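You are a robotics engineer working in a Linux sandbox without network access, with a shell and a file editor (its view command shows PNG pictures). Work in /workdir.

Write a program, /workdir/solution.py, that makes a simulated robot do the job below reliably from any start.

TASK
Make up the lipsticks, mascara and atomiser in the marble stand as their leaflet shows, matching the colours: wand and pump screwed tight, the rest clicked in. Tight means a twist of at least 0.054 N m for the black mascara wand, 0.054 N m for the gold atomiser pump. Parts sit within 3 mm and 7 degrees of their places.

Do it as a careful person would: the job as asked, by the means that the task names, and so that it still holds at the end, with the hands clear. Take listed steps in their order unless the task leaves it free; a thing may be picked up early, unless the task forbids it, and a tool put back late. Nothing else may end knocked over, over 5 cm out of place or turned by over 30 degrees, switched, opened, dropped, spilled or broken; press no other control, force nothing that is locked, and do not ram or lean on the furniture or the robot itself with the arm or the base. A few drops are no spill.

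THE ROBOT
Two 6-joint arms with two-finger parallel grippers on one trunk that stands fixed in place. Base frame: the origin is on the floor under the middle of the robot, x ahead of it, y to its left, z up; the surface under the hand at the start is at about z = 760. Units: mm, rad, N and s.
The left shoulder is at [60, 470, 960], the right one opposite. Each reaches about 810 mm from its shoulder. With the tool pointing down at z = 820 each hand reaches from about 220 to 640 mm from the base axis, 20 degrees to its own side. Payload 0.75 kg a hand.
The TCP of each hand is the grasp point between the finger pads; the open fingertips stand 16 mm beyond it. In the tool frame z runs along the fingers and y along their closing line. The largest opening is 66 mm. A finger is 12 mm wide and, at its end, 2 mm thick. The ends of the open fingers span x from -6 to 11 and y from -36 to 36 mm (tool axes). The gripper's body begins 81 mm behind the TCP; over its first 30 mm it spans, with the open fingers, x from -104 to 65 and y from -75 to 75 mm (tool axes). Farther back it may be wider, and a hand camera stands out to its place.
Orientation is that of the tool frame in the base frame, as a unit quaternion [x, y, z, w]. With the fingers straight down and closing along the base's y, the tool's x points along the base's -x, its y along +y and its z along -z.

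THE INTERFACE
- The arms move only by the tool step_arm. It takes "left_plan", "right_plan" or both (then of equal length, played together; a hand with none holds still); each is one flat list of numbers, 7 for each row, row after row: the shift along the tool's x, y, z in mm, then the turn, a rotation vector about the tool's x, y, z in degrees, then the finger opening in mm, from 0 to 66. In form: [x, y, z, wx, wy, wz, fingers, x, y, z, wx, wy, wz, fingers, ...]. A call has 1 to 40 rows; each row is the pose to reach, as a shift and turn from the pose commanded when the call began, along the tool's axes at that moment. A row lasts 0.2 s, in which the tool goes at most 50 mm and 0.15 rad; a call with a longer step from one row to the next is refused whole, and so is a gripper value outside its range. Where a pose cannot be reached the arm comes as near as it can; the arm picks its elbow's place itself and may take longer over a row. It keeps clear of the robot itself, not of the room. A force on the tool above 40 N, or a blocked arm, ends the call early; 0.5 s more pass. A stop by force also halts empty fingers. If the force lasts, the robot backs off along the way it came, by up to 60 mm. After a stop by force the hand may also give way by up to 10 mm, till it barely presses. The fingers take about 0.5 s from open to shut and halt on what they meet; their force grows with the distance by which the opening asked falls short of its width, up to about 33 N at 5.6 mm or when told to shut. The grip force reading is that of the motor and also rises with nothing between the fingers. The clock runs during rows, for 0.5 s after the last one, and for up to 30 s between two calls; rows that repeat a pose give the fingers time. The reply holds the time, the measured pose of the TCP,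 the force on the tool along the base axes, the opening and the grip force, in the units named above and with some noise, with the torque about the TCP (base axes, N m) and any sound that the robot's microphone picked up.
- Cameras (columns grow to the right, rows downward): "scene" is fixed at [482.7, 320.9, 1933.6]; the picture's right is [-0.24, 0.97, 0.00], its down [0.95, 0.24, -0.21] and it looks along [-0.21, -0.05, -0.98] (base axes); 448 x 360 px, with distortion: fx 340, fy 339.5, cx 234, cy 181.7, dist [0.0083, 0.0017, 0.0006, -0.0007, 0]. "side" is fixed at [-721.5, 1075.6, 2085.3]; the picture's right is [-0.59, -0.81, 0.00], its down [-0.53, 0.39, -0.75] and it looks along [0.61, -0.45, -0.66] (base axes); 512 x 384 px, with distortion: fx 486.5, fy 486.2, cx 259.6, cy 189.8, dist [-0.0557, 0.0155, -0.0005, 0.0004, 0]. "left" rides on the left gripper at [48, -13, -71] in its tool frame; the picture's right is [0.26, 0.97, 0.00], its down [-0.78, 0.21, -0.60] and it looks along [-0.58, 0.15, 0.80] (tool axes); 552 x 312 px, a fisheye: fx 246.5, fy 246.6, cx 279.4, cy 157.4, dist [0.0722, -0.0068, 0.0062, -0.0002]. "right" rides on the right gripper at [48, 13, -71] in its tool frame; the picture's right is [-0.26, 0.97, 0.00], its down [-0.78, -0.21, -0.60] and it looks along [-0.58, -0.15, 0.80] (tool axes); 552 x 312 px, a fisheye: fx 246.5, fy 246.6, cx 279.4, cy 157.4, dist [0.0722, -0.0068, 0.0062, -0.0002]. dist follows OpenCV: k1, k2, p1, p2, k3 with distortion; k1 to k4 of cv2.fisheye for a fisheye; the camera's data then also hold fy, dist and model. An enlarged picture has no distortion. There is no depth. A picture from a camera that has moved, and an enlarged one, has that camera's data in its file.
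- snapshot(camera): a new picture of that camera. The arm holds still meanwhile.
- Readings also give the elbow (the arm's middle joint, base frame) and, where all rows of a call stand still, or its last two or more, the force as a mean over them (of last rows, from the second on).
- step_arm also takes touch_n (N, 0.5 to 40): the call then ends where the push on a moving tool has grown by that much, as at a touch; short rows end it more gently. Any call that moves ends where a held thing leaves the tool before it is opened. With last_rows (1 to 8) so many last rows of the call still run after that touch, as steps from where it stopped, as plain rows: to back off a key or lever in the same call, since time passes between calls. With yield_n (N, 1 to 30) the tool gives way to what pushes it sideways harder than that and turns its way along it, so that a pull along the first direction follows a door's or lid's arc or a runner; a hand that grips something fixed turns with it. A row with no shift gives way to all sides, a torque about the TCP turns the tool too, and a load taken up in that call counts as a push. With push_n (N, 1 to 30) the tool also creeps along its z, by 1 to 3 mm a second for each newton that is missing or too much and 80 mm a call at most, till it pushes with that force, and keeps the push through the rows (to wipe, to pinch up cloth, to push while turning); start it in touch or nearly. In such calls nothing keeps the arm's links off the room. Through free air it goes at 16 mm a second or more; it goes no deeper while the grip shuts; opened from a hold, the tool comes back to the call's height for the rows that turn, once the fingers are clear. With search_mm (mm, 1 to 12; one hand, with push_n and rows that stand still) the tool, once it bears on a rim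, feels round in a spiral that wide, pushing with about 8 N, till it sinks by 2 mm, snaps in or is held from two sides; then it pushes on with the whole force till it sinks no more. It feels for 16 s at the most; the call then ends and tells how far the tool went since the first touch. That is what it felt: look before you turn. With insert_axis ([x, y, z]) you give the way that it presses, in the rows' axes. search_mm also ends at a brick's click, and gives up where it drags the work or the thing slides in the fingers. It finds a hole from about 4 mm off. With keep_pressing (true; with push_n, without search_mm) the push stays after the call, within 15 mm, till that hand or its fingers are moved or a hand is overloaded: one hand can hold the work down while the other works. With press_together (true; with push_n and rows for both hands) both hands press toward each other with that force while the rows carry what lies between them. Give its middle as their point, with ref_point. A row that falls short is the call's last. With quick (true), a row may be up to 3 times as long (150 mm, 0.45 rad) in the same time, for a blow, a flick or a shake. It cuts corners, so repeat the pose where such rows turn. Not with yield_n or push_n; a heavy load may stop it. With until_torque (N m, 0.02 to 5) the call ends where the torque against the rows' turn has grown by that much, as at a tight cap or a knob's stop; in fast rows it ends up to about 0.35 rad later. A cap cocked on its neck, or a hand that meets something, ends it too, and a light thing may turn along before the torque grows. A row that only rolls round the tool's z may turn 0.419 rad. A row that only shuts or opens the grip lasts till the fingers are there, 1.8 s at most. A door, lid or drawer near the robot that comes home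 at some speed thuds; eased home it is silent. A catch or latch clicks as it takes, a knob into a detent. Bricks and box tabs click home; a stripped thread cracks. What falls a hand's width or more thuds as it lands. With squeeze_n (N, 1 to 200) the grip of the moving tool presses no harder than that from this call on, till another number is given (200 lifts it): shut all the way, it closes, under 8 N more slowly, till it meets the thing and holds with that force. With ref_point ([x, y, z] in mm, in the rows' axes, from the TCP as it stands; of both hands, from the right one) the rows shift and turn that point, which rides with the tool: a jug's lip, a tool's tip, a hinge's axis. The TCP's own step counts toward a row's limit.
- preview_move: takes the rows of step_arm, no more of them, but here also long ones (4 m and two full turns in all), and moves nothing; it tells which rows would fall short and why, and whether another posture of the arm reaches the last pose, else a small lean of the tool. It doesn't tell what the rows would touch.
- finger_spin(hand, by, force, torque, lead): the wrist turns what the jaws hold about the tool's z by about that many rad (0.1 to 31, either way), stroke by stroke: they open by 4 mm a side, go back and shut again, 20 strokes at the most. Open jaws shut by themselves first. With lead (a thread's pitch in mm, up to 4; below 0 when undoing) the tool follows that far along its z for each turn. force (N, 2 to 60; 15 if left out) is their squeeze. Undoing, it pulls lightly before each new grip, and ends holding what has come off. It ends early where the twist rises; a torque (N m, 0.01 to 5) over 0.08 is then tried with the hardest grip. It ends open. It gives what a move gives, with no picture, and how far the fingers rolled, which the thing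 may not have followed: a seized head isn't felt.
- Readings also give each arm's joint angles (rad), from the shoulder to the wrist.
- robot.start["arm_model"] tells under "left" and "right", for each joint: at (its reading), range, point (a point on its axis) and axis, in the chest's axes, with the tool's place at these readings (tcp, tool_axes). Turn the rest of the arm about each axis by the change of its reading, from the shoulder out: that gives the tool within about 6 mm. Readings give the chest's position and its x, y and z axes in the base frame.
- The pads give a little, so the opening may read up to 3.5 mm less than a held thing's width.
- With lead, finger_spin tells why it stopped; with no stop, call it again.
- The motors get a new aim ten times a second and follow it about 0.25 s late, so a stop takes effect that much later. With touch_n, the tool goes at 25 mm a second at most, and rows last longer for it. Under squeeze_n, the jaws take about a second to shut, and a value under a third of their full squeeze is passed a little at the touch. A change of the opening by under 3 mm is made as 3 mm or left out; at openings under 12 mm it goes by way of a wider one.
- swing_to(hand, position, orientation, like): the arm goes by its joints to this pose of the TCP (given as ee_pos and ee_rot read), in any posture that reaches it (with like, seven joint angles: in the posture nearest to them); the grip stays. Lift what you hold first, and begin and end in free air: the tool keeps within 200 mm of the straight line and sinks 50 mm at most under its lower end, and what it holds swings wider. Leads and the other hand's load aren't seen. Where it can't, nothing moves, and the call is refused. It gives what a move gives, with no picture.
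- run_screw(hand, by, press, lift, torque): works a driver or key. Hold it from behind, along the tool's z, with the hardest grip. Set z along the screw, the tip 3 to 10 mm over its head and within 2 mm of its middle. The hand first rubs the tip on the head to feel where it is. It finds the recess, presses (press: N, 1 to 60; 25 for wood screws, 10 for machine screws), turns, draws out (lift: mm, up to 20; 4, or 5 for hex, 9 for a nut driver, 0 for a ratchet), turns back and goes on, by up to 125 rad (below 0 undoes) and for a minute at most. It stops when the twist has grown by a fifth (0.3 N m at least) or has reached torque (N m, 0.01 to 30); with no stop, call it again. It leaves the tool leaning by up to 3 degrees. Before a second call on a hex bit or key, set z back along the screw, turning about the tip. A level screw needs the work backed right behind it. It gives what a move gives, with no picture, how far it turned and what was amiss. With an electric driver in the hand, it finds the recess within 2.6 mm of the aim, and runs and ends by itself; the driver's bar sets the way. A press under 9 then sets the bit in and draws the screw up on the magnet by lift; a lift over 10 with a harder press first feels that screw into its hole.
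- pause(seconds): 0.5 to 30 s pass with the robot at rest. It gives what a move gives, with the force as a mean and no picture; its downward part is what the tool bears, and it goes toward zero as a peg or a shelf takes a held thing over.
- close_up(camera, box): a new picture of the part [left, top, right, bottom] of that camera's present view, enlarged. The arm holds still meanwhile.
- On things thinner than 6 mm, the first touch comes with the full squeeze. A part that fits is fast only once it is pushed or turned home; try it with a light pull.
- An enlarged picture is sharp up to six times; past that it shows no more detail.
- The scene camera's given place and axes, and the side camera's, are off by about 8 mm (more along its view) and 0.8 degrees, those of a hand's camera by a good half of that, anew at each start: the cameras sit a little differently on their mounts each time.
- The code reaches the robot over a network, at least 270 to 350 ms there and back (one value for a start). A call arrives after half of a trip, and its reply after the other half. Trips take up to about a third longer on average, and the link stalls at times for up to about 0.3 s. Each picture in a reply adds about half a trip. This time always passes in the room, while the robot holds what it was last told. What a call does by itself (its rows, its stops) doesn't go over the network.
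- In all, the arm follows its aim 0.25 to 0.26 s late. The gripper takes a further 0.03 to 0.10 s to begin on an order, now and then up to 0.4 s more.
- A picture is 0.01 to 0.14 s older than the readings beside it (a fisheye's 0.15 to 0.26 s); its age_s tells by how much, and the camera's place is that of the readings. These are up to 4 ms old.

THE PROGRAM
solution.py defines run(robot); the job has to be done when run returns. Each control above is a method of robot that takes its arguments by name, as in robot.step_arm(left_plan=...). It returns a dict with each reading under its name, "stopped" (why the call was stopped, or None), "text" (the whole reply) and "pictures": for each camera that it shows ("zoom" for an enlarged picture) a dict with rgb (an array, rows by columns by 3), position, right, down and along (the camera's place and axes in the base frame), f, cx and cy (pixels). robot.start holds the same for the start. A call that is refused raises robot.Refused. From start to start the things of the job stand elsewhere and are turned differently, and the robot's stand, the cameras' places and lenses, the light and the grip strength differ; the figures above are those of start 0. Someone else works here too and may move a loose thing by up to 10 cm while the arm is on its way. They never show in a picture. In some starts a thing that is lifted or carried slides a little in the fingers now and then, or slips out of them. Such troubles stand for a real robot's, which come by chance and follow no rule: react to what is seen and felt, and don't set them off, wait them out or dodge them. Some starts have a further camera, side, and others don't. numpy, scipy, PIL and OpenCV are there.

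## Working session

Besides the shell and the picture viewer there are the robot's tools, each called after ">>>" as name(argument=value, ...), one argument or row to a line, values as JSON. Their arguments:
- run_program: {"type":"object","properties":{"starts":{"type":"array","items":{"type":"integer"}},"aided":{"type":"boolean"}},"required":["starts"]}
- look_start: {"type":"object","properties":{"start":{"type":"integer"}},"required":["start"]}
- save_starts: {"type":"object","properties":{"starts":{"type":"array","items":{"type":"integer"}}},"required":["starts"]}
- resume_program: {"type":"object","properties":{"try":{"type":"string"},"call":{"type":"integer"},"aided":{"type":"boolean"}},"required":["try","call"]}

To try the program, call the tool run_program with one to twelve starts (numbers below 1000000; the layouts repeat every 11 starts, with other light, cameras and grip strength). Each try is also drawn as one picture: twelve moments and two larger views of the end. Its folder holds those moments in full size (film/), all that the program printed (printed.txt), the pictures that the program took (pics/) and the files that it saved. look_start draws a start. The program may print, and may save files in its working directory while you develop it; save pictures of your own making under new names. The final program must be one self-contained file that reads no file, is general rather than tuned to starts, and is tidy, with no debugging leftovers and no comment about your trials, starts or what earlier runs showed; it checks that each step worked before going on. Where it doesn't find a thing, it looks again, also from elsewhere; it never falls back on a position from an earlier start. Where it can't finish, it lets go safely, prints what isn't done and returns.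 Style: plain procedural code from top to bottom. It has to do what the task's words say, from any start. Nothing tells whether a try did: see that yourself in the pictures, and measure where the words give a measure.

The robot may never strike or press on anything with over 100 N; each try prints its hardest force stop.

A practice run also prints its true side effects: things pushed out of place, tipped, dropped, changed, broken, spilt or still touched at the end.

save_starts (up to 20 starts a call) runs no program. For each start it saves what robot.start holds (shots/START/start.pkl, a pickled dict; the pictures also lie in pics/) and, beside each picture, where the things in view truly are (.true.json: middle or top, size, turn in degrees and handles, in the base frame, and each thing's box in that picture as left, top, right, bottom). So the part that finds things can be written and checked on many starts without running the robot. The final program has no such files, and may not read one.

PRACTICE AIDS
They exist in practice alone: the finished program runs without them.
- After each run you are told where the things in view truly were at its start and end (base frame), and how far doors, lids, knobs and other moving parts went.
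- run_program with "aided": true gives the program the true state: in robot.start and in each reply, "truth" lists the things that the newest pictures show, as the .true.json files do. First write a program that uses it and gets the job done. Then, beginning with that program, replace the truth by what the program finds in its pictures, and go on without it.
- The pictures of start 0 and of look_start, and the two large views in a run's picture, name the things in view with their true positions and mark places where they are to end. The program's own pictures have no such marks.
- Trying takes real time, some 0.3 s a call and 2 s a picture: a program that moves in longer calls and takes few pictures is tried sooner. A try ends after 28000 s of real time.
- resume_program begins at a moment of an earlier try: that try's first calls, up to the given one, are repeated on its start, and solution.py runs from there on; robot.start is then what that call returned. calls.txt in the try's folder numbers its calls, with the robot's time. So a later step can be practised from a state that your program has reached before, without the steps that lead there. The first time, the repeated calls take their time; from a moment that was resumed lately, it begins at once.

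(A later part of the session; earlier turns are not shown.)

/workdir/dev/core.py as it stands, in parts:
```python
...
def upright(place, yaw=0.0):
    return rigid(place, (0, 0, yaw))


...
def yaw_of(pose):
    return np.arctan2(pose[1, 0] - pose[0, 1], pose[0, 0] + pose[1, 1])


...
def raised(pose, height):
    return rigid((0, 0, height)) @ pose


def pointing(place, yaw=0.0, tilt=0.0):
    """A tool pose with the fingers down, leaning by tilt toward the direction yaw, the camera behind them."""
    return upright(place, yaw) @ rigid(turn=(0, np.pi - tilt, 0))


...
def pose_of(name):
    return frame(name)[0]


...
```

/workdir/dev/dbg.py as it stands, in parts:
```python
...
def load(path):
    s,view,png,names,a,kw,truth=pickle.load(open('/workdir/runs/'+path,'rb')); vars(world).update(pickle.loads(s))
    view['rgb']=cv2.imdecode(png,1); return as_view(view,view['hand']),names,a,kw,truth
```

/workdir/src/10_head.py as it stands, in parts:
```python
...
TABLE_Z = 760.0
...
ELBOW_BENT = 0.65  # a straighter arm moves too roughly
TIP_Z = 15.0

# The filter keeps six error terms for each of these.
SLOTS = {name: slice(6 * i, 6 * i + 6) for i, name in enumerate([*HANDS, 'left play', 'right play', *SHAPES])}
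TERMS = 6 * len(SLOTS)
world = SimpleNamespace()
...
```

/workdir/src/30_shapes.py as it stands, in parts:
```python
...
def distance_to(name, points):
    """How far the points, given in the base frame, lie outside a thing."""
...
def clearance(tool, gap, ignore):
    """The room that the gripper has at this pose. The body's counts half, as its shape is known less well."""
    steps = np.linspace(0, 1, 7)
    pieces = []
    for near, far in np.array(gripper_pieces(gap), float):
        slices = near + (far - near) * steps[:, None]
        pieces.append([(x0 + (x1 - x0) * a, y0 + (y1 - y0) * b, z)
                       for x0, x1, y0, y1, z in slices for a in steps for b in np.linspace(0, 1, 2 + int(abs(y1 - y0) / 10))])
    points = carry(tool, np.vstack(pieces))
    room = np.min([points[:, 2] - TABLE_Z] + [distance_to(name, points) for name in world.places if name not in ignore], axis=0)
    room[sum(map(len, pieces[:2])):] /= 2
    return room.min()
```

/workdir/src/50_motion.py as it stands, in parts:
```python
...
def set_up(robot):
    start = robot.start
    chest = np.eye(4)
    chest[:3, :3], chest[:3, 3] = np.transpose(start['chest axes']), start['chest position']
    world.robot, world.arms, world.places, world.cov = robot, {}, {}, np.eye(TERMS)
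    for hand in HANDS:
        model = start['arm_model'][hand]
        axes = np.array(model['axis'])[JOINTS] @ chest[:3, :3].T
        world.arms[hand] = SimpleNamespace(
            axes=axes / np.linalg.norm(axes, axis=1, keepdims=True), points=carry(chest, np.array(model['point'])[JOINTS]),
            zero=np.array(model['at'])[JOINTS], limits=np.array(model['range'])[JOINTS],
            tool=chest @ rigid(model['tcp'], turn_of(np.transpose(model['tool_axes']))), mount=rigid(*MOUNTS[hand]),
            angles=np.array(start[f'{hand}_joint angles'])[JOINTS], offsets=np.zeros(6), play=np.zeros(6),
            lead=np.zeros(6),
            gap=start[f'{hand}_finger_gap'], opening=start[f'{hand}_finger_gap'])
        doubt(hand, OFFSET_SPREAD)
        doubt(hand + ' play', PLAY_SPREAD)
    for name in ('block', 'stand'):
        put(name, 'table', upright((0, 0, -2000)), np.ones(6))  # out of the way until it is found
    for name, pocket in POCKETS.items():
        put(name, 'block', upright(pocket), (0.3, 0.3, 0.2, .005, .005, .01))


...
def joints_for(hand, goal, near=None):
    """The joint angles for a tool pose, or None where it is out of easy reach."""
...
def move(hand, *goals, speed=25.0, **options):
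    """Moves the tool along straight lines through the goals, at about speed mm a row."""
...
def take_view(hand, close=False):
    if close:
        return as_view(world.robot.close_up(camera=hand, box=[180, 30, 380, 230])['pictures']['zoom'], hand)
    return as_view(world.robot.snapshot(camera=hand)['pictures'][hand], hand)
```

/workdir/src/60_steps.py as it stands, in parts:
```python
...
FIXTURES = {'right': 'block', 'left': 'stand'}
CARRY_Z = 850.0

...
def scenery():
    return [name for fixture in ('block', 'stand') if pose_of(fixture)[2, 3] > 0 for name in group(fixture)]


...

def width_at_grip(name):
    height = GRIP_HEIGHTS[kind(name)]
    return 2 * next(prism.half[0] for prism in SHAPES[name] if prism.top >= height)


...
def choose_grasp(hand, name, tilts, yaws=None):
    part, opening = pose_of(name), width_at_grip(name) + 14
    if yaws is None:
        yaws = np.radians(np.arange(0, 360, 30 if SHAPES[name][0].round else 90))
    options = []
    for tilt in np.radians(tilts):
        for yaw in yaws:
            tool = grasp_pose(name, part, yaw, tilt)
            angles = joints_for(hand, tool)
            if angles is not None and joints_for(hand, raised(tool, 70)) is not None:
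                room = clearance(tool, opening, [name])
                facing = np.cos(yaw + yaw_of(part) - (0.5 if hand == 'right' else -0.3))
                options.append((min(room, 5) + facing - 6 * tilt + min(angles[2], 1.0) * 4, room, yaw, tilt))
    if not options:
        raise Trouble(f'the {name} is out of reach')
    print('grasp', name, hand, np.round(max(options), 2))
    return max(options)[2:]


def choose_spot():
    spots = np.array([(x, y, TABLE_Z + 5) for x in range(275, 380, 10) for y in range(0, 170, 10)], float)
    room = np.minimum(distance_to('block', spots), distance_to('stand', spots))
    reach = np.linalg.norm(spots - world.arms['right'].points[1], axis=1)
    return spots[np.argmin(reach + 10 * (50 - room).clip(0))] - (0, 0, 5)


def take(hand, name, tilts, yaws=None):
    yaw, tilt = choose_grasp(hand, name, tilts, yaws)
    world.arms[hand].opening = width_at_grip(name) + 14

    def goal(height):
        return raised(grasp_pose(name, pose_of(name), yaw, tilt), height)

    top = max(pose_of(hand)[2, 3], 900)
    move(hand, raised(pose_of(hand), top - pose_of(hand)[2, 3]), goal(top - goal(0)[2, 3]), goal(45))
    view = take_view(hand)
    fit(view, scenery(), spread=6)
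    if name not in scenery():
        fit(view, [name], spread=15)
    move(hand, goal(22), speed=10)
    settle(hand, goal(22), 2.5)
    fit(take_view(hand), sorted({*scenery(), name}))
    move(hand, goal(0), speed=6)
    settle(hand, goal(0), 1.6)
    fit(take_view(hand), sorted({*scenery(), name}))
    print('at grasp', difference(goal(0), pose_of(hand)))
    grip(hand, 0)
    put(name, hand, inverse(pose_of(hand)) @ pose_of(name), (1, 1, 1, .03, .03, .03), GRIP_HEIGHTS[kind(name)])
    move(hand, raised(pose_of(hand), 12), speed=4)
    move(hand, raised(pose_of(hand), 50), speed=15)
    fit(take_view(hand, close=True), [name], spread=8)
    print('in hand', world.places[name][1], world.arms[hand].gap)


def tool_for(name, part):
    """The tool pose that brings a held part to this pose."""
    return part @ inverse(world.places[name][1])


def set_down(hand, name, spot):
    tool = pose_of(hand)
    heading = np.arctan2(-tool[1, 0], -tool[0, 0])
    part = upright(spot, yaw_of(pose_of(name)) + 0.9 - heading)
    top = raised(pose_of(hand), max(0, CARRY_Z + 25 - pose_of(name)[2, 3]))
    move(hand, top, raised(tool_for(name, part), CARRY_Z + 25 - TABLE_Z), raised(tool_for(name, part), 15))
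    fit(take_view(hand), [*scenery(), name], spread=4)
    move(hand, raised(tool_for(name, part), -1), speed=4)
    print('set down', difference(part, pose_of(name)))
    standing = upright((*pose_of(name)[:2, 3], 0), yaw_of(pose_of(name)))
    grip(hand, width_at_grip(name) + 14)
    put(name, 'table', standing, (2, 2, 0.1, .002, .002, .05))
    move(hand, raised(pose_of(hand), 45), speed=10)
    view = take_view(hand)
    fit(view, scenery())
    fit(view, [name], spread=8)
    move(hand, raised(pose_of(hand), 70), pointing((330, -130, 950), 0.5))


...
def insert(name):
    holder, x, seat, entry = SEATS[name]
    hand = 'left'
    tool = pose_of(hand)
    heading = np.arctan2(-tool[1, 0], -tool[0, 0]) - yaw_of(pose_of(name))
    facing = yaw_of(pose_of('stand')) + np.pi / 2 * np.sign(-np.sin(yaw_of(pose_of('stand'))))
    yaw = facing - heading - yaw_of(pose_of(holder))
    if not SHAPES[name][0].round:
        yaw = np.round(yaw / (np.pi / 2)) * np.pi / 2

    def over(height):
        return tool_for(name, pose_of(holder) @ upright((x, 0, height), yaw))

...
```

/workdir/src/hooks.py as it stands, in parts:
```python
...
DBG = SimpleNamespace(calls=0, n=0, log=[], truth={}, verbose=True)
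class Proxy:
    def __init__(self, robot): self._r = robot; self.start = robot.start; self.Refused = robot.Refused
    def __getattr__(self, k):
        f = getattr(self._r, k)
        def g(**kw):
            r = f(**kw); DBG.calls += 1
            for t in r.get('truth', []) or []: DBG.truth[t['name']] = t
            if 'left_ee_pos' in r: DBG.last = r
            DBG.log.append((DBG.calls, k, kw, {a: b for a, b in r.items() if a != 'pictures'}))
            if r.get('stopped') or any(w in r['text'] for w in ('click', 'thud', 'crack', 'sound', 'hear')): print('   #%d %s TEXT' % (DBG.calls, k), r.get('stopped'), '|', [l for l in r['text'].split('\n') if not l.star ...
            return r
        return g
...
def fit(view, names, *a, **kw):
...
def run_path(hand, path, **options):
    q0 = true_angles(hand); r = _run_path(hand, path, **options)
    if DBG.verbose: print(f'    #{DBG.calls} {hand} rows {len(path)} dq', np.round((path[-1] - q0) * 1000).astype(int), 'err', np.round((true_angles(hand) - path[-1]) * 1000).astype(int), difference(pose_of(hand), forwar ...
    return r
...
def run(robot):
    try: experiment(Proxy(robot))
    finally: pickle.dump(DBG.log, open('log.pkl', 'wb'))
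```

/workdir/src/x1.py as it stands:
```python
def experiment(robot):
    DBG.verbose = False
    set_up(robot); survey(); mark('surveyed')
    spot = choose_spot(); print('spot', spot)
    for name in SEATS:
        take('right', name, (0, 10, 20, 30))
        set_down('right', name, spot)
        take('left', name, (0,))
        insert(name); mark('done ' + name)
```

```bash
cd /workdir/src; python3 - <<'EOF'
s=open('50_motion.py').read()
s=s.replace("opening=start[f'{hand}_finger_gap'])","opening=WIDEST)")
open('50_motion.py','w').write(s)
s=open('10_head.py').read()
s=s.replace("TIP_Z = 15.0\n","TIP_Z = 15.0\nWIDEST = 66.0\nPLINTH_X, PLINTH_Z = 200.0, 838.0  # the front and the top of what the robot stands on\n")
open('10_head.py','w').write(s)
s=open('30_shapes.py').read()
s=s.replace("""    room = np.min([points[:, 2] - TABLE_Z] + [distance_to(name, points) for name in world.places if name not in ignore], axis=0)
""","""    furniture = [points[:, 2] - TABLE_Z, np.maximum(points[:, 0] - PLINTH_X, points[:, 2] - PLINTH_Z)]
    room = np.min(furniture + [distance_to(name, points) for name in world.places if name not in ignore], axis=0)
""")
open('30_shapes.py','w').write(s)
s=open('60_steps.py').read()
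s=s.replace("CARRY_Z = 850.0","TRAVEL_Z = 902.0  # the height of the tool at which it, and a standing part in it, clear all that stands about")
s=s.replace("joints_for(hand, raised(tool, 70)) is not None","joints_for(hand, aloft(tool)) is not None")
s=s.replace("def width_at_grip","def aloft(tool):\n    return raised(tool, TRAVEL_Z - tool[2, 3])\n\n\ndef heading_of(tool):\n    return np.arctan2(tool[1, 2] - tool[1, 0], tool[0, 2] - tool[0, 0])\n\n\ndef width_at_grip")
old=s[s.index("def choose_spot"):s.index("def take(")]
s=s.replace(old,'''def choose_spot():
    """A free place on the table that both hands reach, well back from its edge."""
    spots = np.array([(x, y, TABLE_Z + 5) for x in range(280, 400, 10) for y in range(-60, 170, 10)], float)
    room = np.minimum(distance_to('block', spots), distance_to('stand', spots))
    right, left = (np.linalg.norm(spots[:, :2] - world.arms[hand].points[1, :2], axis=1) for hand in ('right', 'left'))
    cost = 10 * (45 - room).clip(0) + 5 * (right - 590).clip(0) + 5 * (left - 555).clip(0) - spots[:, 0]
    return spots[cost.argmin()] - (0, 0, 5)


''')
s=s.replace("""    top = max(pose_of(hand)[2, 3], 900)
    move(hand, raised(pose_of(hand), top - pose_of(hand)[2, 3]), goal(top - goal(0)[2, 3]), goal(45))
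""","""    move(hand, aloft(pose_of(hand)), aloft(goal(0)), goal(45))
""")
old=s[s.index("    tool = pose_of(hand)\n    heading = np.arctan2(-tool[1, 0], -tool[0, 0])\n    part ="):s.index("    fit(take_view(hand), [*scenery(), name], spread=4)\n    move(hand, raised(tool_for(name, part), -1)")]
s=s.replace(old,'''    options = []
    for heading in np.radians(np.arange(0, 121, 15)):
        yaw = yaw_of(pose_of(name)) + heading - heading_of(pose_of(hand))
        tool = tool_for(name, upright(spot, yaw))
        if joints_for(hand, tool) is not None and joints_for(hand, aloft(tool)) is not None:
            options.append((min(clearance(tool, width_at_grip(name) + 14, [name]), 5) + np.cos(heading - 1), yaw))
    print('spot', np.round(max(options), 2))
    part = upright(spot, max(options)[1])
    move(hand, aloft(pose_of(hand)), aloft(tool_for(name, part)), raised(tool_for(name, part), 15))
''')
s=s.replace("move(hand, raised(pose_of(hand), 70), pointing((330, -130, 950), 0.5))","move(hand, aloft(pose_of(hand)), pointing((330, -150, TRAVEL_Z + 10), 0.5))")
s=s.replace("heading = np.arctan2(-tool[1, 0], -tool[0, 0]) - yaw_of(pose_of(name))","heading = heading_of(tool) - yaw_of(pose_of(name))")
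open('60_steps.py','w').write(s)
s=open('hooks.py').read()
s=s.replace("class Proxy:","""import builtins, traceback
def print(*a, **k):
    with open('dbg.txt', 'a') as f: builtins.print(*a, file=f, **k)
class Proxy:""")
s=s.replace("np.round(world.arms[hand].friction * 1000).astype(int)","''")
s=s.replace("r.get('stopped'), '|', [l for l in r['text'].split('\\n') if not l.startswith(('left_', 'right_', 'chest', 'clock'))])","[l[:110] for l in r['text'].split('\\n') if not l.startswith(('left_', 'right_', 'chest', 'clock', 'left joints', 'right joints'))])")
s=s.replace("""    try: experiment(Proxy(robot))
""","""    try: experiment(Proxy(robot))
    except Exception as e: print(traceback.format_exc()); builtins.print('EXC', repr(e))
""")
s=s.replace("    return s\n_run_path","    return s\n_run_path")
open('hooks.py','w').write(s)
EOF
sed -i 's/(0, 10, 20, 30)/(15, 25, 35, 45)/' x1.py; ./build.sh hooks.py x1.py; cd ..; python3 -c "import solution"
```

```text
(no output)
```

>>> run_program(
  starts=[0,1,2],
  aided=true,
)

```text
start 0: the program ran to its end; ended at 792 s after 395 calls; force stops 0; side effects: none; picture: runs/015_start0/film.png
truly, at the start (base frame, mm): marble stand middle [481.0, 190.0, 777.0], turned -119.0 degrees; red lipstick case middle [383.0, -138.0, 784.0], turned -71.0 degrees; purple lipstick case middle [455.0, 9.0, 784.0], turned -71.0 degrees; black mascara barrel middle [474.0, -46.0, 795.0], turned -71.0 degrees; teal atomiser flask middle [456.0, -174.0, 796.0], turned -71.0 degrees; red lipstick refill middle [419.0, -64.0, 795.0], turned -71.0 degrees; purple lipstick refill middle [364.0, -83.0, 795.0], turned -71.0 degrees; red lipstick cover middle [345.0, -28.0, 786.0], turned -71.0 degrees;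 purple lipstick cover middle [400.0, -9.0, 786.0], turned -71.0 degrees; white mascara neck middle [401.0, -193.0, 775.0], turned -71.0 degrees; black mascara wand middle [492.0, -100.0, 825.0], turned -71.0 degrees; gold atomiser pump middle [511.0, -155.0, 820.0], turned -71.0 degrees; teal atomiser cover middle [438.0, -119.0, 776.0], turned -71.0 degrees; refill block middle [430.0, -91.0, 794.0], turned -71.0 degrees
truly, at the end (base frame, mm): marble stand middle [478.0, 195.0, 777.0], turned -120.0 degrees; red lipstick case middle [541.0, 370.0, 772.0], turned -141.0 degrees; purple lipstick case middle [493.0, 221.0, 791.0], turned -31.0 degrees; black mascara barrel middle [463.0, 168.0, 802.0], turned -30.0 degrees; teal atomiser flask middle [433.0, 117.0, 803.0], turned -30.0 degrees; red lipstick refill middle [558.0, 348.0, 772.0], turned -141.0 degrees; purple lipstick refill middle [493.0, 221.0, 818.0], turned -30.0 degrees; red lipstick cover middle [566.0, 338.0, 772.0], turned -141.0 degrees; purple lipstick cover middle [493.0, 221.0, 832.0], turned -30.0 degrees; white mascara neck middle [485.0, 164.0, 801.0], turned -119.0 degrees; black mascara wand middle [491.0, -103.0, 825.0], turned -71.0 degrees; gold atomiser pump middle [510.0, -157.0, 820.0], turned -70.0 degrees; teal atomiser cover middle [435.0, -122.0, 776.0], turned -71.0 degrees; refill block middle [428.0, -94.0, 794.0], turned -71.0 degrees; eye pencil middle [719.0, 82.0, 835.0], turned -89.0 degrees; slim lipstick cap middle [736.0, 157.0, 828.0], turned 170.0 degrees

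start 1: the program ran to its end; ended at 749 s after 401 calls; force stops 1, the hardest at 45 N; side effects: none; picture: runs/015_start1/film.png
truly, at the start (base frame, mm): marble stand middle [422.0, 166.0, 777.0], turned -68.0 degrees; red lipstick case middle [354.0, -137.0, 784.0], turned -82.0 degrees; purple lipstick case middle [452.0, -6.0, 784.0], turned -82.0 degrees; black mascara barrel middle [460.0, -63.0, 795.0], turned -82.0 degrees; teal atomiser flask middle [419.0, -186.0, 796.0], turned -82.0 degrees; red lipstick refill middle [403.0, -71.0, 795.0], turned -82.0 degrees; purple lipstick refill middle [345.0, -79.0, 795.0], turned -82.0 degrees; red lipstick cover middle [337.0, -22.0, 786.0], turned -82.0 degrees; purple lipstick cover middle [395.0, -14.0, 786.0], turned -82.0 degrees; white mascara neck middle [362.0, -194.0, 775.0], turned -82.0 degrees; black mascara wand middle [468.0, -120.0, 825.0], turned -82.0 degrees; gold atomiser pump middle [477.0, -178.0, 820.0], turned -82.0 degrees; teal atomiser cover middle [411.0, -129.0, 776.0], turned -82.0 degrees; refill block middle [409.0, -100.0, 794.0], turned -82.0 degrees
truly, at the end (base frame, mm): marble stand middle [423.0, 166.0, 777.0], turned -68.0 degrees; red lipstick case middle [390.0, 249.0, 791.0], turned 22.0 degrees; purple lipstick case middle [412.0, 194.0, 791.0], turned 22.0 degrees; black mascara barrel middle [434.0, 138.0, 802.0], turned 22.0 degrees; teal atomiser flask middle [457.0, 82.0, 803.0], turned 22.0 degrees; red lipstick refill middle [169.0, 93.0, 54.0], turned 30.0 degrees; purple lipstick refill middle [412.0, 194.0, 818.0], turned -11.0 degrees; red lipstick cover middle [390.0, 249.0, 832.0], turned -4.0 degrees; purple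 lipstick cover middle [412.0, 194.0, 832.0], turned -4.0 degrees; white mascara neck middle [434.0, 138.0, 834.0], turned -3.0 degrees; black mascara wand middle [467.0, -121.0, 825.0], turned -82.0 degrees; gold atomiser pump middle [476.0, -179.0, 820.0], turned -82.0 degrees; teal atomiser cover middle [410.0, -130.0, 776.0], turned -82.0 degrees; refill block middle [407.0, -101.0, 794.0], turned -82.0 degrees; eye pencil middle [719.0, 82.0, 835.0], turned -89.0 degrees; slim lipstick cap middle [736.0, 157.0, 828.0], turned 170.0 degrees

start 2: the program ran to its end; ended at 749 s after 386 calls; force stops 0; side effects: none; picture: runs/015_start2/film.png
truly, at the start (base frame, mm): marble stand middle [462.0, 220.0, 777.0], turned -71.0 degrees; red lipstick case middle [368.0, -98.0, 784.0], turned -101.0 degrees; purple lipstick case middle [504.0, -7.0, 784.0], turned -101.0 degrees; black mascara barrel middle [493.0, -64.0, 795.0], turned -101.0 degrees; teal atomiser flask middle [413.0, -166.0, 796.0], turned -101.0 degrees; red lipstick refill middle [436.0, -53.0, 795.0], turned -101.0 degrees; purple lipstick refill middle [379.0, -41.0, 795.0], turned -101.0 degrees; red lipstick cover middle [390.0, 16.0, 786.0], turned -101.0 degrees; purple lipstick cover middle [447.0, 4.0, 786.0], turned -101.0 degrees; white mascara neck middle [357.0, -155.0, 775.0], turned -101.0 degrees; black mascara wand middle [482.0, -121.0, 825.0], turned -101.0 degrees; gold atomiser pump middle [470.0, -178.0, 820.0], turned -101.0 degrees; teal atomiser cover middle [425.0, -110.0, 776.0], turned -101.0 degrees; refill block middle [432.0, -81.0, 794.0], turned -101.0 degrees; eye pencil middle [719.0, 82.0, 835.0], turned -89.0 degrees
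truly, at the end (base frame, mm): marble stand middle [462.0, 221.0, 777.0], turned -71.0 degrees; red lipstick case middle [433.0, 307.0, 791.0], turned 19.0 degrees; purple lipstick case middle [452.0, 249.0, 791.0], turned -71.0 degrees; black mascara barrel middle [471.0, 193.0, 802.0], turned 18.0 degrees; teal atomiser flask middle [490.0, 136.0, 803.0], turned 19.0 degrees; red lipstick refill middle [433.0, 307.0, 818.0], turned -14.0 degrees; purple lipstick refill middle [452.0, 249.0, 818.0], turned -15.0 degrees; red lipstick cover middle [433.0, 307.0, 832.0], turned -5.0 degrees; purple lipstick cover middle [452.0, 249.0, 832.0], turned -49.0 degrees; white mascara neck middle [471.0, 193.0, 834.0], turned -5.0 degrees; black mascara wand middle [480.0, -124.0, 825.0], turned -100.0 degrees; gold atomiser pump middle [469.0, -181.0, 820.0], turned -100.0 degrees; teal atomiser cover middle [423.0, -113.0, 776.0], turned -101.0 degrees; refill block middle [430.0, -85.0, 794.0], turned -100.0 degrees; slim lipstick cap middle [736.0, 157.0, 828.0], turned 170.0 degrees; eye pencil middle [719.0, 82.0, 835.0], turned -89.0 degrees
```

```bash
cd /workdir/runs; for s in 0 1 2; do echo "--- $s"; grep -v -E '^  fit|^ \[|^in hand|MARK hover|^at grasp|^set down' 015_start$s/dbg.txt | cut -c1-200 | tail -n +3 | head -70; done
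```

```text
--- 0
grasp red case right [8.41 5.97 1.57 0.26]
spot [ 6.   -0.51]
grasp red case left [ 9.98 11.55  0.    0.  ]
hover [ 0.01 -0.84 39.94] [-1.36  0.04  0.01] [([524.0, 269.0, 819.0], [800.0, 839.0], 2)]
   #57 step_arm TEXT ['the left tool went since the first touch: [0.3, 0.0, -5.8]', 'stopped in row 3 (left hand): it sank and bears again, or is held from two sides; the commanded pose is now th']
searched [ 0.39 -0.45 12.04] [-1.06 -0.15  0.13] [([524.0, 269.0, 791.0], [772.0, 811.0], 1)]
lowered [ 0.86 -0.23 12.03] [-0.79 -0.16  0.16] [([525.0, 269.0, 791.0], [772.0, 811.0], 1)]
seated red case [ 0.18 -0.17 11.25]
== MARK done red case call 64
grasp purple case right [6.99 4.63 1.57 0.44]
spot [ 6.   -0.51]
grasp purple case left [ 9.98 11.44  0.    0.  ]
hover [ 0.72 -0.45 35.46] [-0.17  0.12 -0.07] [([496.0, 216.0, 815.0], [796.0, 834.0], 1)]
searched [ 0.8  -0.35 12.09] [-0.37 -2.52 -0.28] [([494.0, 217.0, 791.0], [772.0, 811.0], 2)]
lowered [ 0.94  0.41 12.56] [-0.25 -2.44 -0.21] [([494.0, 218.0, 791.0], [772.0, 811.0], 2)]
seated purple case [-0.04 -0.22 11.15]
== MARK done purple case call 109
grasp barrel right [6.28 2.87 1.57 0.26]
spot [ 6.  -0.5]
grasp barrel left [ 9.98 19.44  0.    0.  ]
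hover [-2.13 -0.33 36.36] [-0.18  0.35  0.14] [([464.0, 165.0, 826.0], [796.0, 856.0], 1)]
   #143 step_arm TEXT ['the left tool went since the first touch: [2.8, -1.3, -5.7]', 'stopped in row 3 (left hand): it sank and bears again, or is held from two sides; the commanded pose is now th']
searched [ 1.05 -0.09 28.75] [ 0.1   0.99 -0.14] [([467.0, 164.0, 818.0], [788.0, 849.0], 3)]
lowered [ 1.36 -0.39 12.87] [-0.32  0.68 -0.1 ] [([467.0, 164.0, 802.0], [772.0, 833.0], 3)]
seated barrel [-0.11 -0.11 12.02]
== MARK done barrel call 150
grasp flask right [ 8.41 14.23  1.57  0.26]
spot [ 6.   -0.52]
grasp flask left [ 9.98 16.96  0.    0.  ]
hover [ 0.25 -0.87 37.49] [-0.17  0.08 -0.21] [([437.0, 111.0, 829.0], [798.0, 861.0], 1)]
   #185 step_arm TEXT ['the left tool went since the first touch: [-4.4, 6.5, -16.3]', 'stopped in row 3 (left hand): it sank and bears again, or is held from two sides; the commanded pose is now th']
searched [-4.   -0.54 11.88] [-2.69 -2.07 -1.28] [([433.0, 117.0, 804.0], [772.0, 835.0], 2)]
lowered [-3.35 -0.59 11.96] [-2.65 -2.28 -1.25] [([433.0, 117.0, 804.0], [772.0, 835.0], 2)]
seated flask [-0.54 -0.08  7.49]
== MARK done flask call 192
grasp red refill right [ 8.41 11.19  1.57  0.26]
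spot [ 6.   -0.52]
grasp red refill left [ 9.98 14.92  0.    0.  ]
hover [-0.42 -0.92 41.57] [-0.07 -0.29 -0.28] [([522.0, 271.0, 842.0], [812.0, 872.0], 1)]
searched [ 3.66  1.2  18.61] [ 0.22  0.64 -0.88] [([526.0, 271.0, 820.0], [789.0, 851.0], 7)]
   #227 step_arm TEXT ['heard: snap']
[-8.6, 5.1, 31.8] [-9.64, 5.2, 25.64]
pressed [12.13  0.63  6.65] [ 0.73 -1.6  -0.92] [([526.0, 271.0, 818.0], [788.0, 849.0], 6)]
seated red refill [-0.12  0.09  6.01]
== MARK done red refill call 232
grasp purple refill right [ 8.41 14.85  1.57  0.26]
spot [ 6.   -0.52]
grasp purple refill left [ 9.98 14.92  0.    0.  ]
hover [-0.65  0.15 40.92] [ 0.43 -0.14  0.28] [([494.0, 220.0, 844.0], [813.0, 874.0], 4)]
searched [-3.51  0.32 17.32] [-0.53 -3.77  0.68] [([490.0, 223.0, 820.0], [789.0, 851.0], 7)]
   #269 step_arm TEXT ['heard: snap']
[-1.6, -0.2, 30.5] [-0.69, -1.45, 27.13]
pressed [ 3.31 -0.14 13.05] [-0.15 -5.27  0.58] [([494.0, 220.0, 818.0], [788.0, 848.0], 1)]
seated purple refill [-0.09  0.22 12.84]
== MARK done purple refill call 274
grasp red cover right [ 8.41 17.44  1.57  0.26]
spot [ 6.   -0.52]
grasp red cover left [ 9.97 18.76  0.    0.  ]
hover [-0.55 -0.58 62.92] [-0.2   0.05 -0.07] [([523.0, 272.0, 862.0], [840.0, 884.0], 1)]
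searched [ 0.37  1.32 32.38] [ 0.34 -1.26 -1.51] [([524.0, 273.0, 832.0], [811.0, 854.0], 1)]
   #308 step_arm TEXT ['heard: snap']
[-6.2, -1.2, 27.9] [-7.08, -0.8, 26.44]
pressed [10.54  1.06 23.32] [-0.01 -3.68 -1.5 ] [([528.0, 270.0, 832.0], [809.0, 855.0], 7)]
seated red cover [ 0.28  0.36 29.56]
== MARK done red cover call 313
grasp purple cover right [ 8.41 17.41  1.57  0.26]
spot [ 6.   -0.52]
grasp purple cover left [ 9.98 18.76  0.    0.  ]
hover [ 0.72 -0.38 66.39] [-0.08 -0.22  0.15] [([492.0, 220.0, 875.0], [854.0, 897.0], 0)]
searched [ 0.6   0.47 24.8 ] [-0.68 -1.33 -0.36] [([493.0, 221.0, 833.0], [811.0, 855.0], 3)]
--- 1
grasp red case right [8.36 5.93 1.57 0.26]
spot [ 6.   -0.53]
grasp red case left [ 9.97 11.49  0.    0.  ]
hover [ 1.43 -2.06 39.44] [-0.12 -0.12  0.24] [([390.0, 248.0, 819.0], [800.0, 838.0], 1)]
searched [ 2.8  -3.53 33.62] [-1.05 -0.3   0.69] [([392.0, 248.0, 813.0], [794.0, 832.0], 1)]
   #63 step_arm TEXT ['stops so far: 1, the hardest at 45 N', 'stopped in row 6 (left hand): the force on the tool passed its limit at 45 N (the readings are from after the ']
lowered [ 2.78 -3.13 33.43] [-0.85 -0.83  0.73] [([391.0, 248.0, 813.0], [794.0, 832.0], 1)]
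seated red case [-0.48 -0.12 30.19]
== MARK done red case call 68
grasp purple case right [7.22 4.44 1.57 0.26]
spot [ 6.   -0.53]
grasp purple case left [ 9.98 11.44  0.    0.  ]
hover [ 0.58  0.55 38.61] [0.15 0.34 0.3 ] [([411.0, 195.0, 817.0], [798.0, 837.0], 1)]
   #106 step_arm TEXT ['the left tool went since the first touch: [0.9, -0.8, -5.9]', 'stops so far: 1, the hardest at 45 N', 'stopped in row 3 (left hand): it sank and bears again, or is held from tw
searched [ 0.36  0.05 11.65] [0.59 0.59 0.34] [([411.0, 194.0, 791.0], [772.0, 811.0], 1)]
lowered [ 0.19 -0.25 12.49] [0.53 0.65 0.36] [([411.0, 194.0, 791.0], [772.0, 811.0], 1)]
seated purple case [-0.11  0.06 11.43]
== MARK done purple case call 113
grasp barrel right [6.17 2.82 1.57 0.26]
spot [ 6.   -0.52]
grasp barrel left [ 9.98 19.42  0.    0.  ]
hover [-0.03  1.15 36.95] [ 0.37 -0.09 -0.07] [([433.0, 140.0, 826.0], [796.0, 857.0], 1)]
   #145 step_arm TEXT ['the left tool went since the first touch: [-0.6, -0.2, -17.0]', 'stops so far: 1, the hardest at 45 N', 'stopped in row 3 (left hand): it sank and bears again, or is held from 
searched [ 0.18  0.16 12.16] [-0.14 -0.29  0.02] [([433.0, 139.0, 802.0], [772.0, 832.0], 0)]
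lowered [ 0.59  0.33 12.19] [-0.1  -0.37  0.07] [([433.0, 139.0, 802.0], [772.0, 832.0], 0)]
seated barrel [-0.04  0.14 13.14]
== MARK done barrel call 152
grasp flask right [ 8.36 14.35  1.57  0.26]
spot [ 6.   -0.52]
grasp flask left [ 9.98 16.89  0.    0.  ]
hover [-0.47  2.42 37.71] [ 0.46 -0.05 -0.13] [([454.0, 84.0, 830.0], [798.0, 861.0], 0)]
   #185 step_arm TEXT ['the left tool went since the first touch: [0.6, -0.5, -17.0]', 'stops so far: 1, the hardest at 45 N', 'stopped in row 3 (left hand): it sank and bears again, or is held from t
searched [ 1.1  -0.07 11.48] [-0.82 -0.78  0.28] [([455.0, 83.0, 803.0], [772.0, 834.0], 1)]
lowered [ 1.26 -0.33 11.89] [-0.86 -0.98  0.33] [([455.0, 83.0, 803.0], [772.0, 835.0], 1)]
seated flask [ 0.01 -0.23 12.18]
== MARK done flask call 192
grasp red refill right [8.42 7.62 2.09 0.26]
spot [ 6.   -1.04]
grasp red refill left [ 9.98 14.99  0.52  0.  ]
hover [ 0.28 -1.84 42.84] [-0.27 -0.36  0.1 ] [([388.0, 247.0, 865.0], [835.0, 895.0], 2)]
   #225 step_arm TEXT ['the left tool went since the first touch: [-1.6, -8.1, -18.9]', 'stops so far: 1, the hardest at 45 N', 'stopped in row 3 (left hand): it sank and bears again, or is held from 
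searched [  5.01 -17.45   2.57] [-3.55 -3.07 -0.6 ] [([390.0, 233.0, 825.0], [794.0, 855.0], 6)]
[-6.6, 6.9, 28.5] [-7.07, 6.49, 26.94]
pressed [ 14.36 -19.95   1.65] [-3.62 -4.73 -0.3 ] [([396.0, 230.0, 824.0], [794.0, 855.0], 5)]
seated red refill [0.02 0.19 3.76]
== MARK done red refill call 232
grasp purple refill right [ 8.42 16.75  2.09  0.26]
spot [ 6.   -1.05]
grasp purple refill left [ 9.97 15.    0.52  0.  ]
hover [ 0.56 -0.93 42.77] [ 0.23 -0.26 -0.4 ] [([411.0, 193.0, 844.0], [814.0, 874.0], 1)]
searched [ 2.05  0.07 17.03] [1.88 0.85 0.33] [([413.0, 193.0, 819.0], [789.0, 849.0], 2)]
   #267 step_arm TEXT ['heard: snap', 'stops so far: 1, the hardest at 45 N']
[-12.2, 12.1, 29.5] [-11.42, 11.56, 28.79]
pressed [ 3.64  0.34 15.14] [1.76 0.52 0.31] [([414.0, 193.0, 818.0], [787.0, 849.0], 4)]
seated purple refill [-0.08 -0.12 11.89]
== MARK done purple refill call 272
grasp red cover right [ 8.42 16.48  2.09  0.26]
spot [ 6.   -1.04]
grasp red cover left [ 9.98 20.52  0.52  0.  ]
hover [ 0.51 -0.89 65.04] [-0.15 -0.02  0.12] [([390.0, 249.0, 881.0], [859.0, 903.0], 1)]
   #307 step_arm TEXT ['the left tool went since the first touch: [1.2, -0.3, -1.2]', 'heard: snap', 'stops so far: 1, the hardest at 45 N', 'stopped in row 3 (left hand): it sank and bears again, or 
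searched [ 0.46  0.29 16.43] [-0.13 -0.13  0.15] [([390.0, 250.0, 832.0], [810.0, 853.0], 1)]
   #309 step_arm TEXT ['heard: thud', 'stops so far: 1, the hardest at 45 N']
[-7.7, 6.8, 30.2] [-6.29, 4.57, 27.99]
pressed [ 3.1  -0.28 15.33] [-0.05 -1.32  0.06] [([391.0, 249.0, 831.0], [809.0, 853.0], 1)]
seated red cover [ 0.1  -0.18 16.22]
== MARK done red cover call 314
grasp purple cover right [ 8.42 17.45  2.09  0.26]
spot [ 6.   -1.04]
grasp purple cover left [ 9.97 20.83  0.52  0.  ]
--- 2
grasp red case right [8.18 5.89 1.57 0.26]
spot [ 6.   -0.52]
grasp red case left [ 9.97 14.31  0.    0.  ]
hover [ 1.11 -1.8  39.44] [-1.25 -0.33 -0.43] [([434.0, 304.0, 819.0], [799.0, 838.0], 1)]
   #57 step_arm TEXT ['the left tool went since the first touch: [-1.1, 0.4, -5.5]', 'stopped in row 3 (left hand): it sank and bears again, or is held from two sides; the commanded pose is now th']
searched [ 0.58 -0.13 11.63] [-1.25 -0.9  -0.09] [([433.0, 305.0, 791.0], [772.0, 811.0], 2)]
lowered [ 0.46 -0.11 11.72] [-1.09 -0.77  0.08] [([433.0, 305.0, 791.0], [772.0, 811.0], 2)]
seated red case [-0.08 -0.18 11.43]
== MARK done red case call 64
grasp purple case right [5.54 4.04 3.14 0.44]
spot [ 6.   -2.12]
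grasp purple case left [ 9.96 14.47  1.57  0.  ]
hover [ 2.01  0.92 39.21] [ 0.08 -0.69 -0.1 ] [([453.0, 246.0, 819.0], [800.0, 838.0], 1)]
   #99 step_arm TEXT ['the left tool went since the first touch: [-2.7, 2.4, -15.5]', 'stopped in row 3 (left hand): it sank and bears again, or is held from two sides; the commanded pose is now th']
searched [-0.86  0.14 17.99] [ 0.95 -1.39  0.49] [([451.0, 248.0, 797.0], [778.0, 817.0], 2)]
lowered [-0.19  0.55 12.17] [ 1.   -1.55  0.45] [([452.0, 248.0, 791.0], [772.0, 811.0], 2)]
seated purple case [ 0.07 -0.02 11.78]
== MARK done purple case call 106
grasp barrel right [5.72 2.91 1.57 0.26]
spot [ 6.   -0.52]
grasp barrel left [ 9.97 19.79  0.    0.  ]
hover [-1.47  0.   36.08] [ 0.01  0.27 -0.11] [([470.0, 191.0, 825.0], [795.0, 856.0], 1)]
   #144 step_arm TEXT ['the left tool went since the first touch: [1.5, -0.5, -17.0]', 'stopped in row 3 (left hand): it sank and bears again, or is held from two sides; the commanded pose is now th']
searched [ 0.42 -0.09 12.6 ] [ 0.26  0.53 -0.47] [([472.0, 191.0, 802.0], [772.0, 832.0], 1)]
lowered [ 0.42 -0.07 12.65] [ 0.3   0.53 -0.51] [([472.0, 191.0, 802.0], [772.0, 832.0], 1)]
seated barrel [-0.06  0.01 12.76]
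== MARK done barrel call 151
grasp flask right [ 8.19 14.2   1.57  0.26]
spot [ 6.   -0.52]
grasp flask left [ 9.97 17.3   0.    0.  ]
hover [-0.05  0.02 37.73] [-0.34  0.16 -0.13] [([490.0, 134.0, 830.0], [798.0, 861.0], 1)]
   #183 step_arm TEXT ['the left tool went since the first touch: [1.7, -0.2, -16.5]', 'stopped in row 3 (left hand): it sank and bears again, or is held from two sides; the commanded pose is now th']
searched [ 1.5   0.03 11.78] [ 0.17  0.59 -0.37] [([491.0, 134.0, 803.0], [772.0, 835.0], 2)]
lowered [ 1.38  0.06 11.75] [ 0.19  0.74 -0.25] [([491.0, 134.0, 803.0], [772.0, 835.0], 2)]
seated flask [-0.2   0.09 12.01]
== MARK done flask call 190
grasp red refill right [8.41 7.59 2.09 0.26]
spot [ 6.   -1.05]
grasp red refill left [ 9.98 16.51  0.52  0.  ]
hover [ 1.48 -0.9  42.55] [-0.33 -0.38 -0.11] [([435.0, 304.0, 844.0], [814.0, 875.0], 3)]
searched [-2.19  0.55 17.95] [-1.73 -1.96 -1.37] [([432.0, 307.0, 819.0], [788.0, 850.0], 6)]
   #224 step_arm TEXT ['heard: snap']
[-6.3, -3.6, 30.8] [-6.64, -3.95, 29.1]
pressed [ 2.8   1.16 13.3 ] [-2.04 -2.92 -1.08] [([434.0, 307.0, 818.0], [788.0, 849.0], 4)]
seated red refill [ 0.09 -0.01 14.33]
== MARK done red refill call 229
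grasp purple refill right [ 8.41 16.57  2.09  0.26]
spot [ 6.   -1.04]
grasp purple refill left [ 9.98 17.25  0.52  0.  ]
hover [ 1.28 -0.43 42.91] [ 0.03 -0.51 -0.17] [([453.0, 250.0, 843.0], [813.0, 874.0], 3)]
searched [-2.89  1.38 18.  ] [-1.13 -2.74 -0.48] [([449.0, 253.0, 819.0], [788.0, 850.0], 6)]
   #264 step_arm TEXT ['heard: snap']
[-5.4, 0.4, 31.3] [-3.92, 0.05, 28.06]
pressed [ 1.85 -0.53 15.98] [-2.1  -3.76 -0.24] [([452.0, 251.0, 818.0], [787.0, 848.0], 2)]
seated purple refill [-0.2   0.29 16.01]
== MARK done purple refill call 269
grasp red cover right [ 8.41 16.57  2.09  0.26]
spot [ 6.   -1.03]
grasp red cover left [ 9.98 25.08  0.52  0.  ]
hover [ 0.64 -1.25 65.53] [0.05 0.21 0.04] [([433.0, 305.0, 873.0], [851.0, 894.0], 1)]
searched [ 1.71  0.66 25.87] [-0.23  1.77  0.01] [([435.0, 307.0, 833.0], [811.0, 855.0], 3)]
   #303 step_arm TEXT ['heard: snap']
[-9.5, 3.6, 29.2] [-8.03, 3.78, 27.87]
pressed [ 5.61  2.02 23.94] [-0.17  0.03  0.07] [([437.0, 307.0, 832.0], [809.0, 855.0], 7)]
seated red cover [-0.49  0.35 24.22]
== MARK done red cover call 308
grasp purple cover right [ 8.17 13.45  2.62  0.26]
spot [ 6.   -1.57]
grasp purple cover left [ 9.98 25.75  1.05  0.  ]
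hover [ 0.33 -1.   64.62] [-0.   -0.02 -0.04] [([452.0, 250.0, 873.0], [851.0, 895.0], 1)]
```

```bash
cd /workdir/runs; for s in 0 1 2; do echo "--- $s"; grep -v -E '^  fit|^ \[|^in hand|MARK hover|^at grasp|^set down|^spot' 015_start$s/dbg.txt | cut -c1-170 | sed -n '/done red cover/,$p'; done; python3 - <<'EOF'
import pickle
for s in (0,1):
    log=pickle.load(open(f'015_start{s}/log.pkl','rb')); last=None
    for n,k,kw,r in log:
        for t in r.get('truth',[]):
            if t['name']=='red lipstick case' and n>55 and (last is None or max(abs(a-b) for a,b in zip(t['centre'],last))>1.5): print(s,n,k,t['centre'],t['tilt']); last=t['centre']
    if s==1: print([r['text'] for n,k,kw,r in log if n in (60,61) and k=='step_arm'])
EOF
```

```text
--- 0
== MARK done red cover call 313
grasp purple cover right [ 8.41 17.41  1.57  0.26]
grasp purple cover left [ 9.98 18.76  0.    0.  ]
hover [ 0.72 -0.38 66.39] [-0.08 -0.22  0.15] [([492.0, 220.0, 875.0], [854.0, 897.0], 0)]
searched [ 0.6   0.47 24.8 ] [-0.68 -1.33 -0.36] [([493.0, 221.0, 833.0], [811.0, 855.0], 3)]
   #351 step_arm TEXT ['heard: snap']
[-5.4, 0.6, 28.4] [-5.47, 0.74, 26.0]
pressed [11.25  1.   15.36] [-0.63 -3.95 -0.2 ] [([498.0, 218.0, 832.0], [809.0, 855.0], 7)]
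seated purple cover [ 0.51  0.07 23.49]
== MARK done purple cover call 356
grasp neck right [5.88 2.47 1.57 0.26]
grasp neck left [ 9.97 12.    0.    0.  ]
hover [ 1.14 -1.23 63.56] [-0.39 -0.33  0.48] [([465.0, 166.0, 844.0], [834.0, 854.0], 2)]
searched [ 8.19 -0.27 60.42] [-0.29  0.12 -0.44] [([472.0, 163.0, 841.0], [831.0, 852.0], 2)]
[-1.7, 0.9, 29.9] [-1.03, 0.52, 19.74]
pressed [23.88  2.7  13.93] [-0.46 -2.81 -0.05] [([484.0, 161.0, 803.0], [792.0, 813.0], 72)]
seated neck [-0.   -0.   13.93]
== MARK done neck call 395
--- 1
== MARK done red cover call 314
grasp purple cover right [ 8.42 17.45  2.09  0.26]
grasp purple cover left [ 9.97 20.83  0.52  0.  ]
hover [-0.92 -0.66 64.39] [-0.09 -0.35  0.  ] [([410.0, 193.0, 870.0], [848.0, 891.0], 1)]
   #351 step_arm TEXT ['the left tool went since the first touch: [0.4, 0.1, -0.9]', 'heard: snap', 'stops so far: 1, the hardest at 45 N', 'stopped in row 3 (left hand):
searched [ 0.18  0.17 26.26] [-0.13 -0.53  0.33] [([412.0, 194.0, 831.0], [810.0, 853.0], 1)]
[-9.1, 7.1, 30.3] [-7.01, 5.78, 26.82]
pressed [ 3.62 -0.08 25.81] [ 0.82 -1.5   0.05] [([414.0, 193.0, 831.0], [809.0, 853.0], 2)]
seated purple cover [ 0.1  -0.01 26.76]
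== MARK done purple cover call 358
grasp neck right [5.96 2.54 2.09 0.26]
grasp neck left [ 9.98 12.    0.52  0.  ]
hover [ 0.66 -1.52 64.04] [-0.27 -0.29  0.06] [([434.0, 137.0, 846.0], [836.0, 856.0], 1)]
   #394 step_arm TEXT ['the left tool went since the first touch: [-0.6, 3.8, -7.5]', 'heard: snap', 'stops so far: 1, the hardest at 45 N', 'stopped in row 3 (left hand)
searched [ 1.82  0.51 51.79] [-1.14 -1.26  0.15] [([436.0, 139.0, 834.0], [824.0, 845.0], 2)]
[-7.8, 5.9, 30.1] [-5.83, 5.17, 26.08]
pressed [ 5.45 -1.22 51.49] [-1.77 -2.7   0.  ] [([438.0, 137.0, 834.0], [824.0, 845.0], 1)]
seated neck [ 0.27 -0.33 51.8 ]
== MARK done neck call 401
--- 2
== MARK done red cover call 308
grasp purple cover right [ 8.17 13.45  2.62  0.26]
grasp purple cover left [ 9.98 25.75  1.05  0.  ]
hover [ 0.33 -1.   64.62] [-0.   -0.02 -0.04] [([452.0, 250.0, 873.0], [851.0, 895.0], 1)]
searched [ 1.91  0.31 24.67] [-0.66  1.61 -0.78] [([454.0, 250.0, 833.0], [811.0, 855.0], 3)]
   #342 step_arm TEXT ['heard: snap']
[-11.8, 5.3, 30.4] [-11.83, 5.54, 28.63]
pressed [ 5.55  4.74 23.27] [ 0.03  0.85 -0.41] [([458.0, 250.0, 832.0], [808.0, 856.0], 8)]
seated purple cover [ 0.55 -0.44 22.85]
== MARK done purple cover call 347
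grasp neck right [5.87 2.45 2.09 0.26]
grasp neck left [ 9.98 12.    0.52  0.  ]
hover [-0.95 -1.07 63.6 ] [-0.02 -0.01 -0.07] [([470.0, 192.0, 845.0], [835.0, 855.0], 0)]
searched [ 5.89 -0.73 53.54] [-0.01  0.06  0.44] [([476.0, 191.0, 836.0], [825.0, 846.0], 3)]
   #381 step_arm TEXT ['heard: snap']
[-10.3, 10.7, 29.9] [-7.09, 7.59, 27.2]
pressed [ 8.67 -0.86 51.13] [-0.37 -1.32  0.19] [([477.0, 190.0, 835.0], [824.0, 845.0], 5)]
seated neck [-0.09  0.12 51.56]
== MARK done neck call 386
0 56 close_up [524.0, 269.0, 819.0] 2
0 57 step_arm [524.0, 269.0, 791.0] 1
0 185 step_arm [522.0, 272.0, 791.0] 0
0 307 close_up [524.0, 273.0, 791.0] 1
0 313 step_arm [575.0, 299.0, 822.0] 157
0 314 step_arm [541.0, 370.0, 772.0] 90
1 56 step_arm [387.0, 249.0, 817.0] 2
1 57 step_arm [392.0, 247.0, 820.0] 1
1 58 step_arm [387.0, 251.0, 815.0] 2
1 59 step_arm [390.0, 248.0, 819.0] 1
1 61 step_arm [392.0, 248.0, 813.0] 1
1 65 step_arm [390.0, 251.0, 811.0] 11
1 66 step_arm [387.0, 255.0, 803.0] 44
1 225 step_arm [387.0, 253.0, 808.0] 12
1 227 step_arm [389.0, 250.0, 791.0] 0
["clock: 111.6\nleft_ee_pos: [395.9, 255.2, 832.2]\nleft_ee_rot: [-0.181, 0.983, 0.014, -0.025]\nleft_ft_force: [-3.5, -1.3, 12.2]\nleft_mean force: [-1.04, -1.0, 9.62]\nleft_ft_torque: [-0.06, 0.2, -0.09]\nleft_finger_gap: 22.9\nleft_gripper_force: 33.2\nleft_joint angles: [0.562, 0.398, 0.0, 1.824, 0.017, 0.976, 0.916]\nleft_elbow: [204.8, 378.7, 1213.0]\nright_ee_pos: [328.6, -147.9, 920.6]\nright_ee_rot: [-0.257, 0.966, -0.019, 0.021]\nright_ft_force: [1.2, 0.9, -0.1]\nright_mean force: [1.2, 1.59, -0.81]\nright_ft_torque: [0.01, -0.04, 0.02]\nright_finger_gap: 37.8\nright_gripper_force: 0.1\nright_joint angles: [0.902, 0.276, 0.0, 1.679, -0.059, 1.176, 0.401]\nright_elbow: [146.1, -361.0, 1233.1]\nleft joints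 allow a turn about the tool's z of: [3.84, -2.094]\nthe left tool went since the first touch: [-2.8, 2.4, -0.4]\nchest position: [-0.2, -0.2, 960.0]\nchest axes: [[1.0, 0.0, 0.0003], [0.0, 1.0, 0.0001], [-0.0003, -0.0001, 1.0]]"]
```

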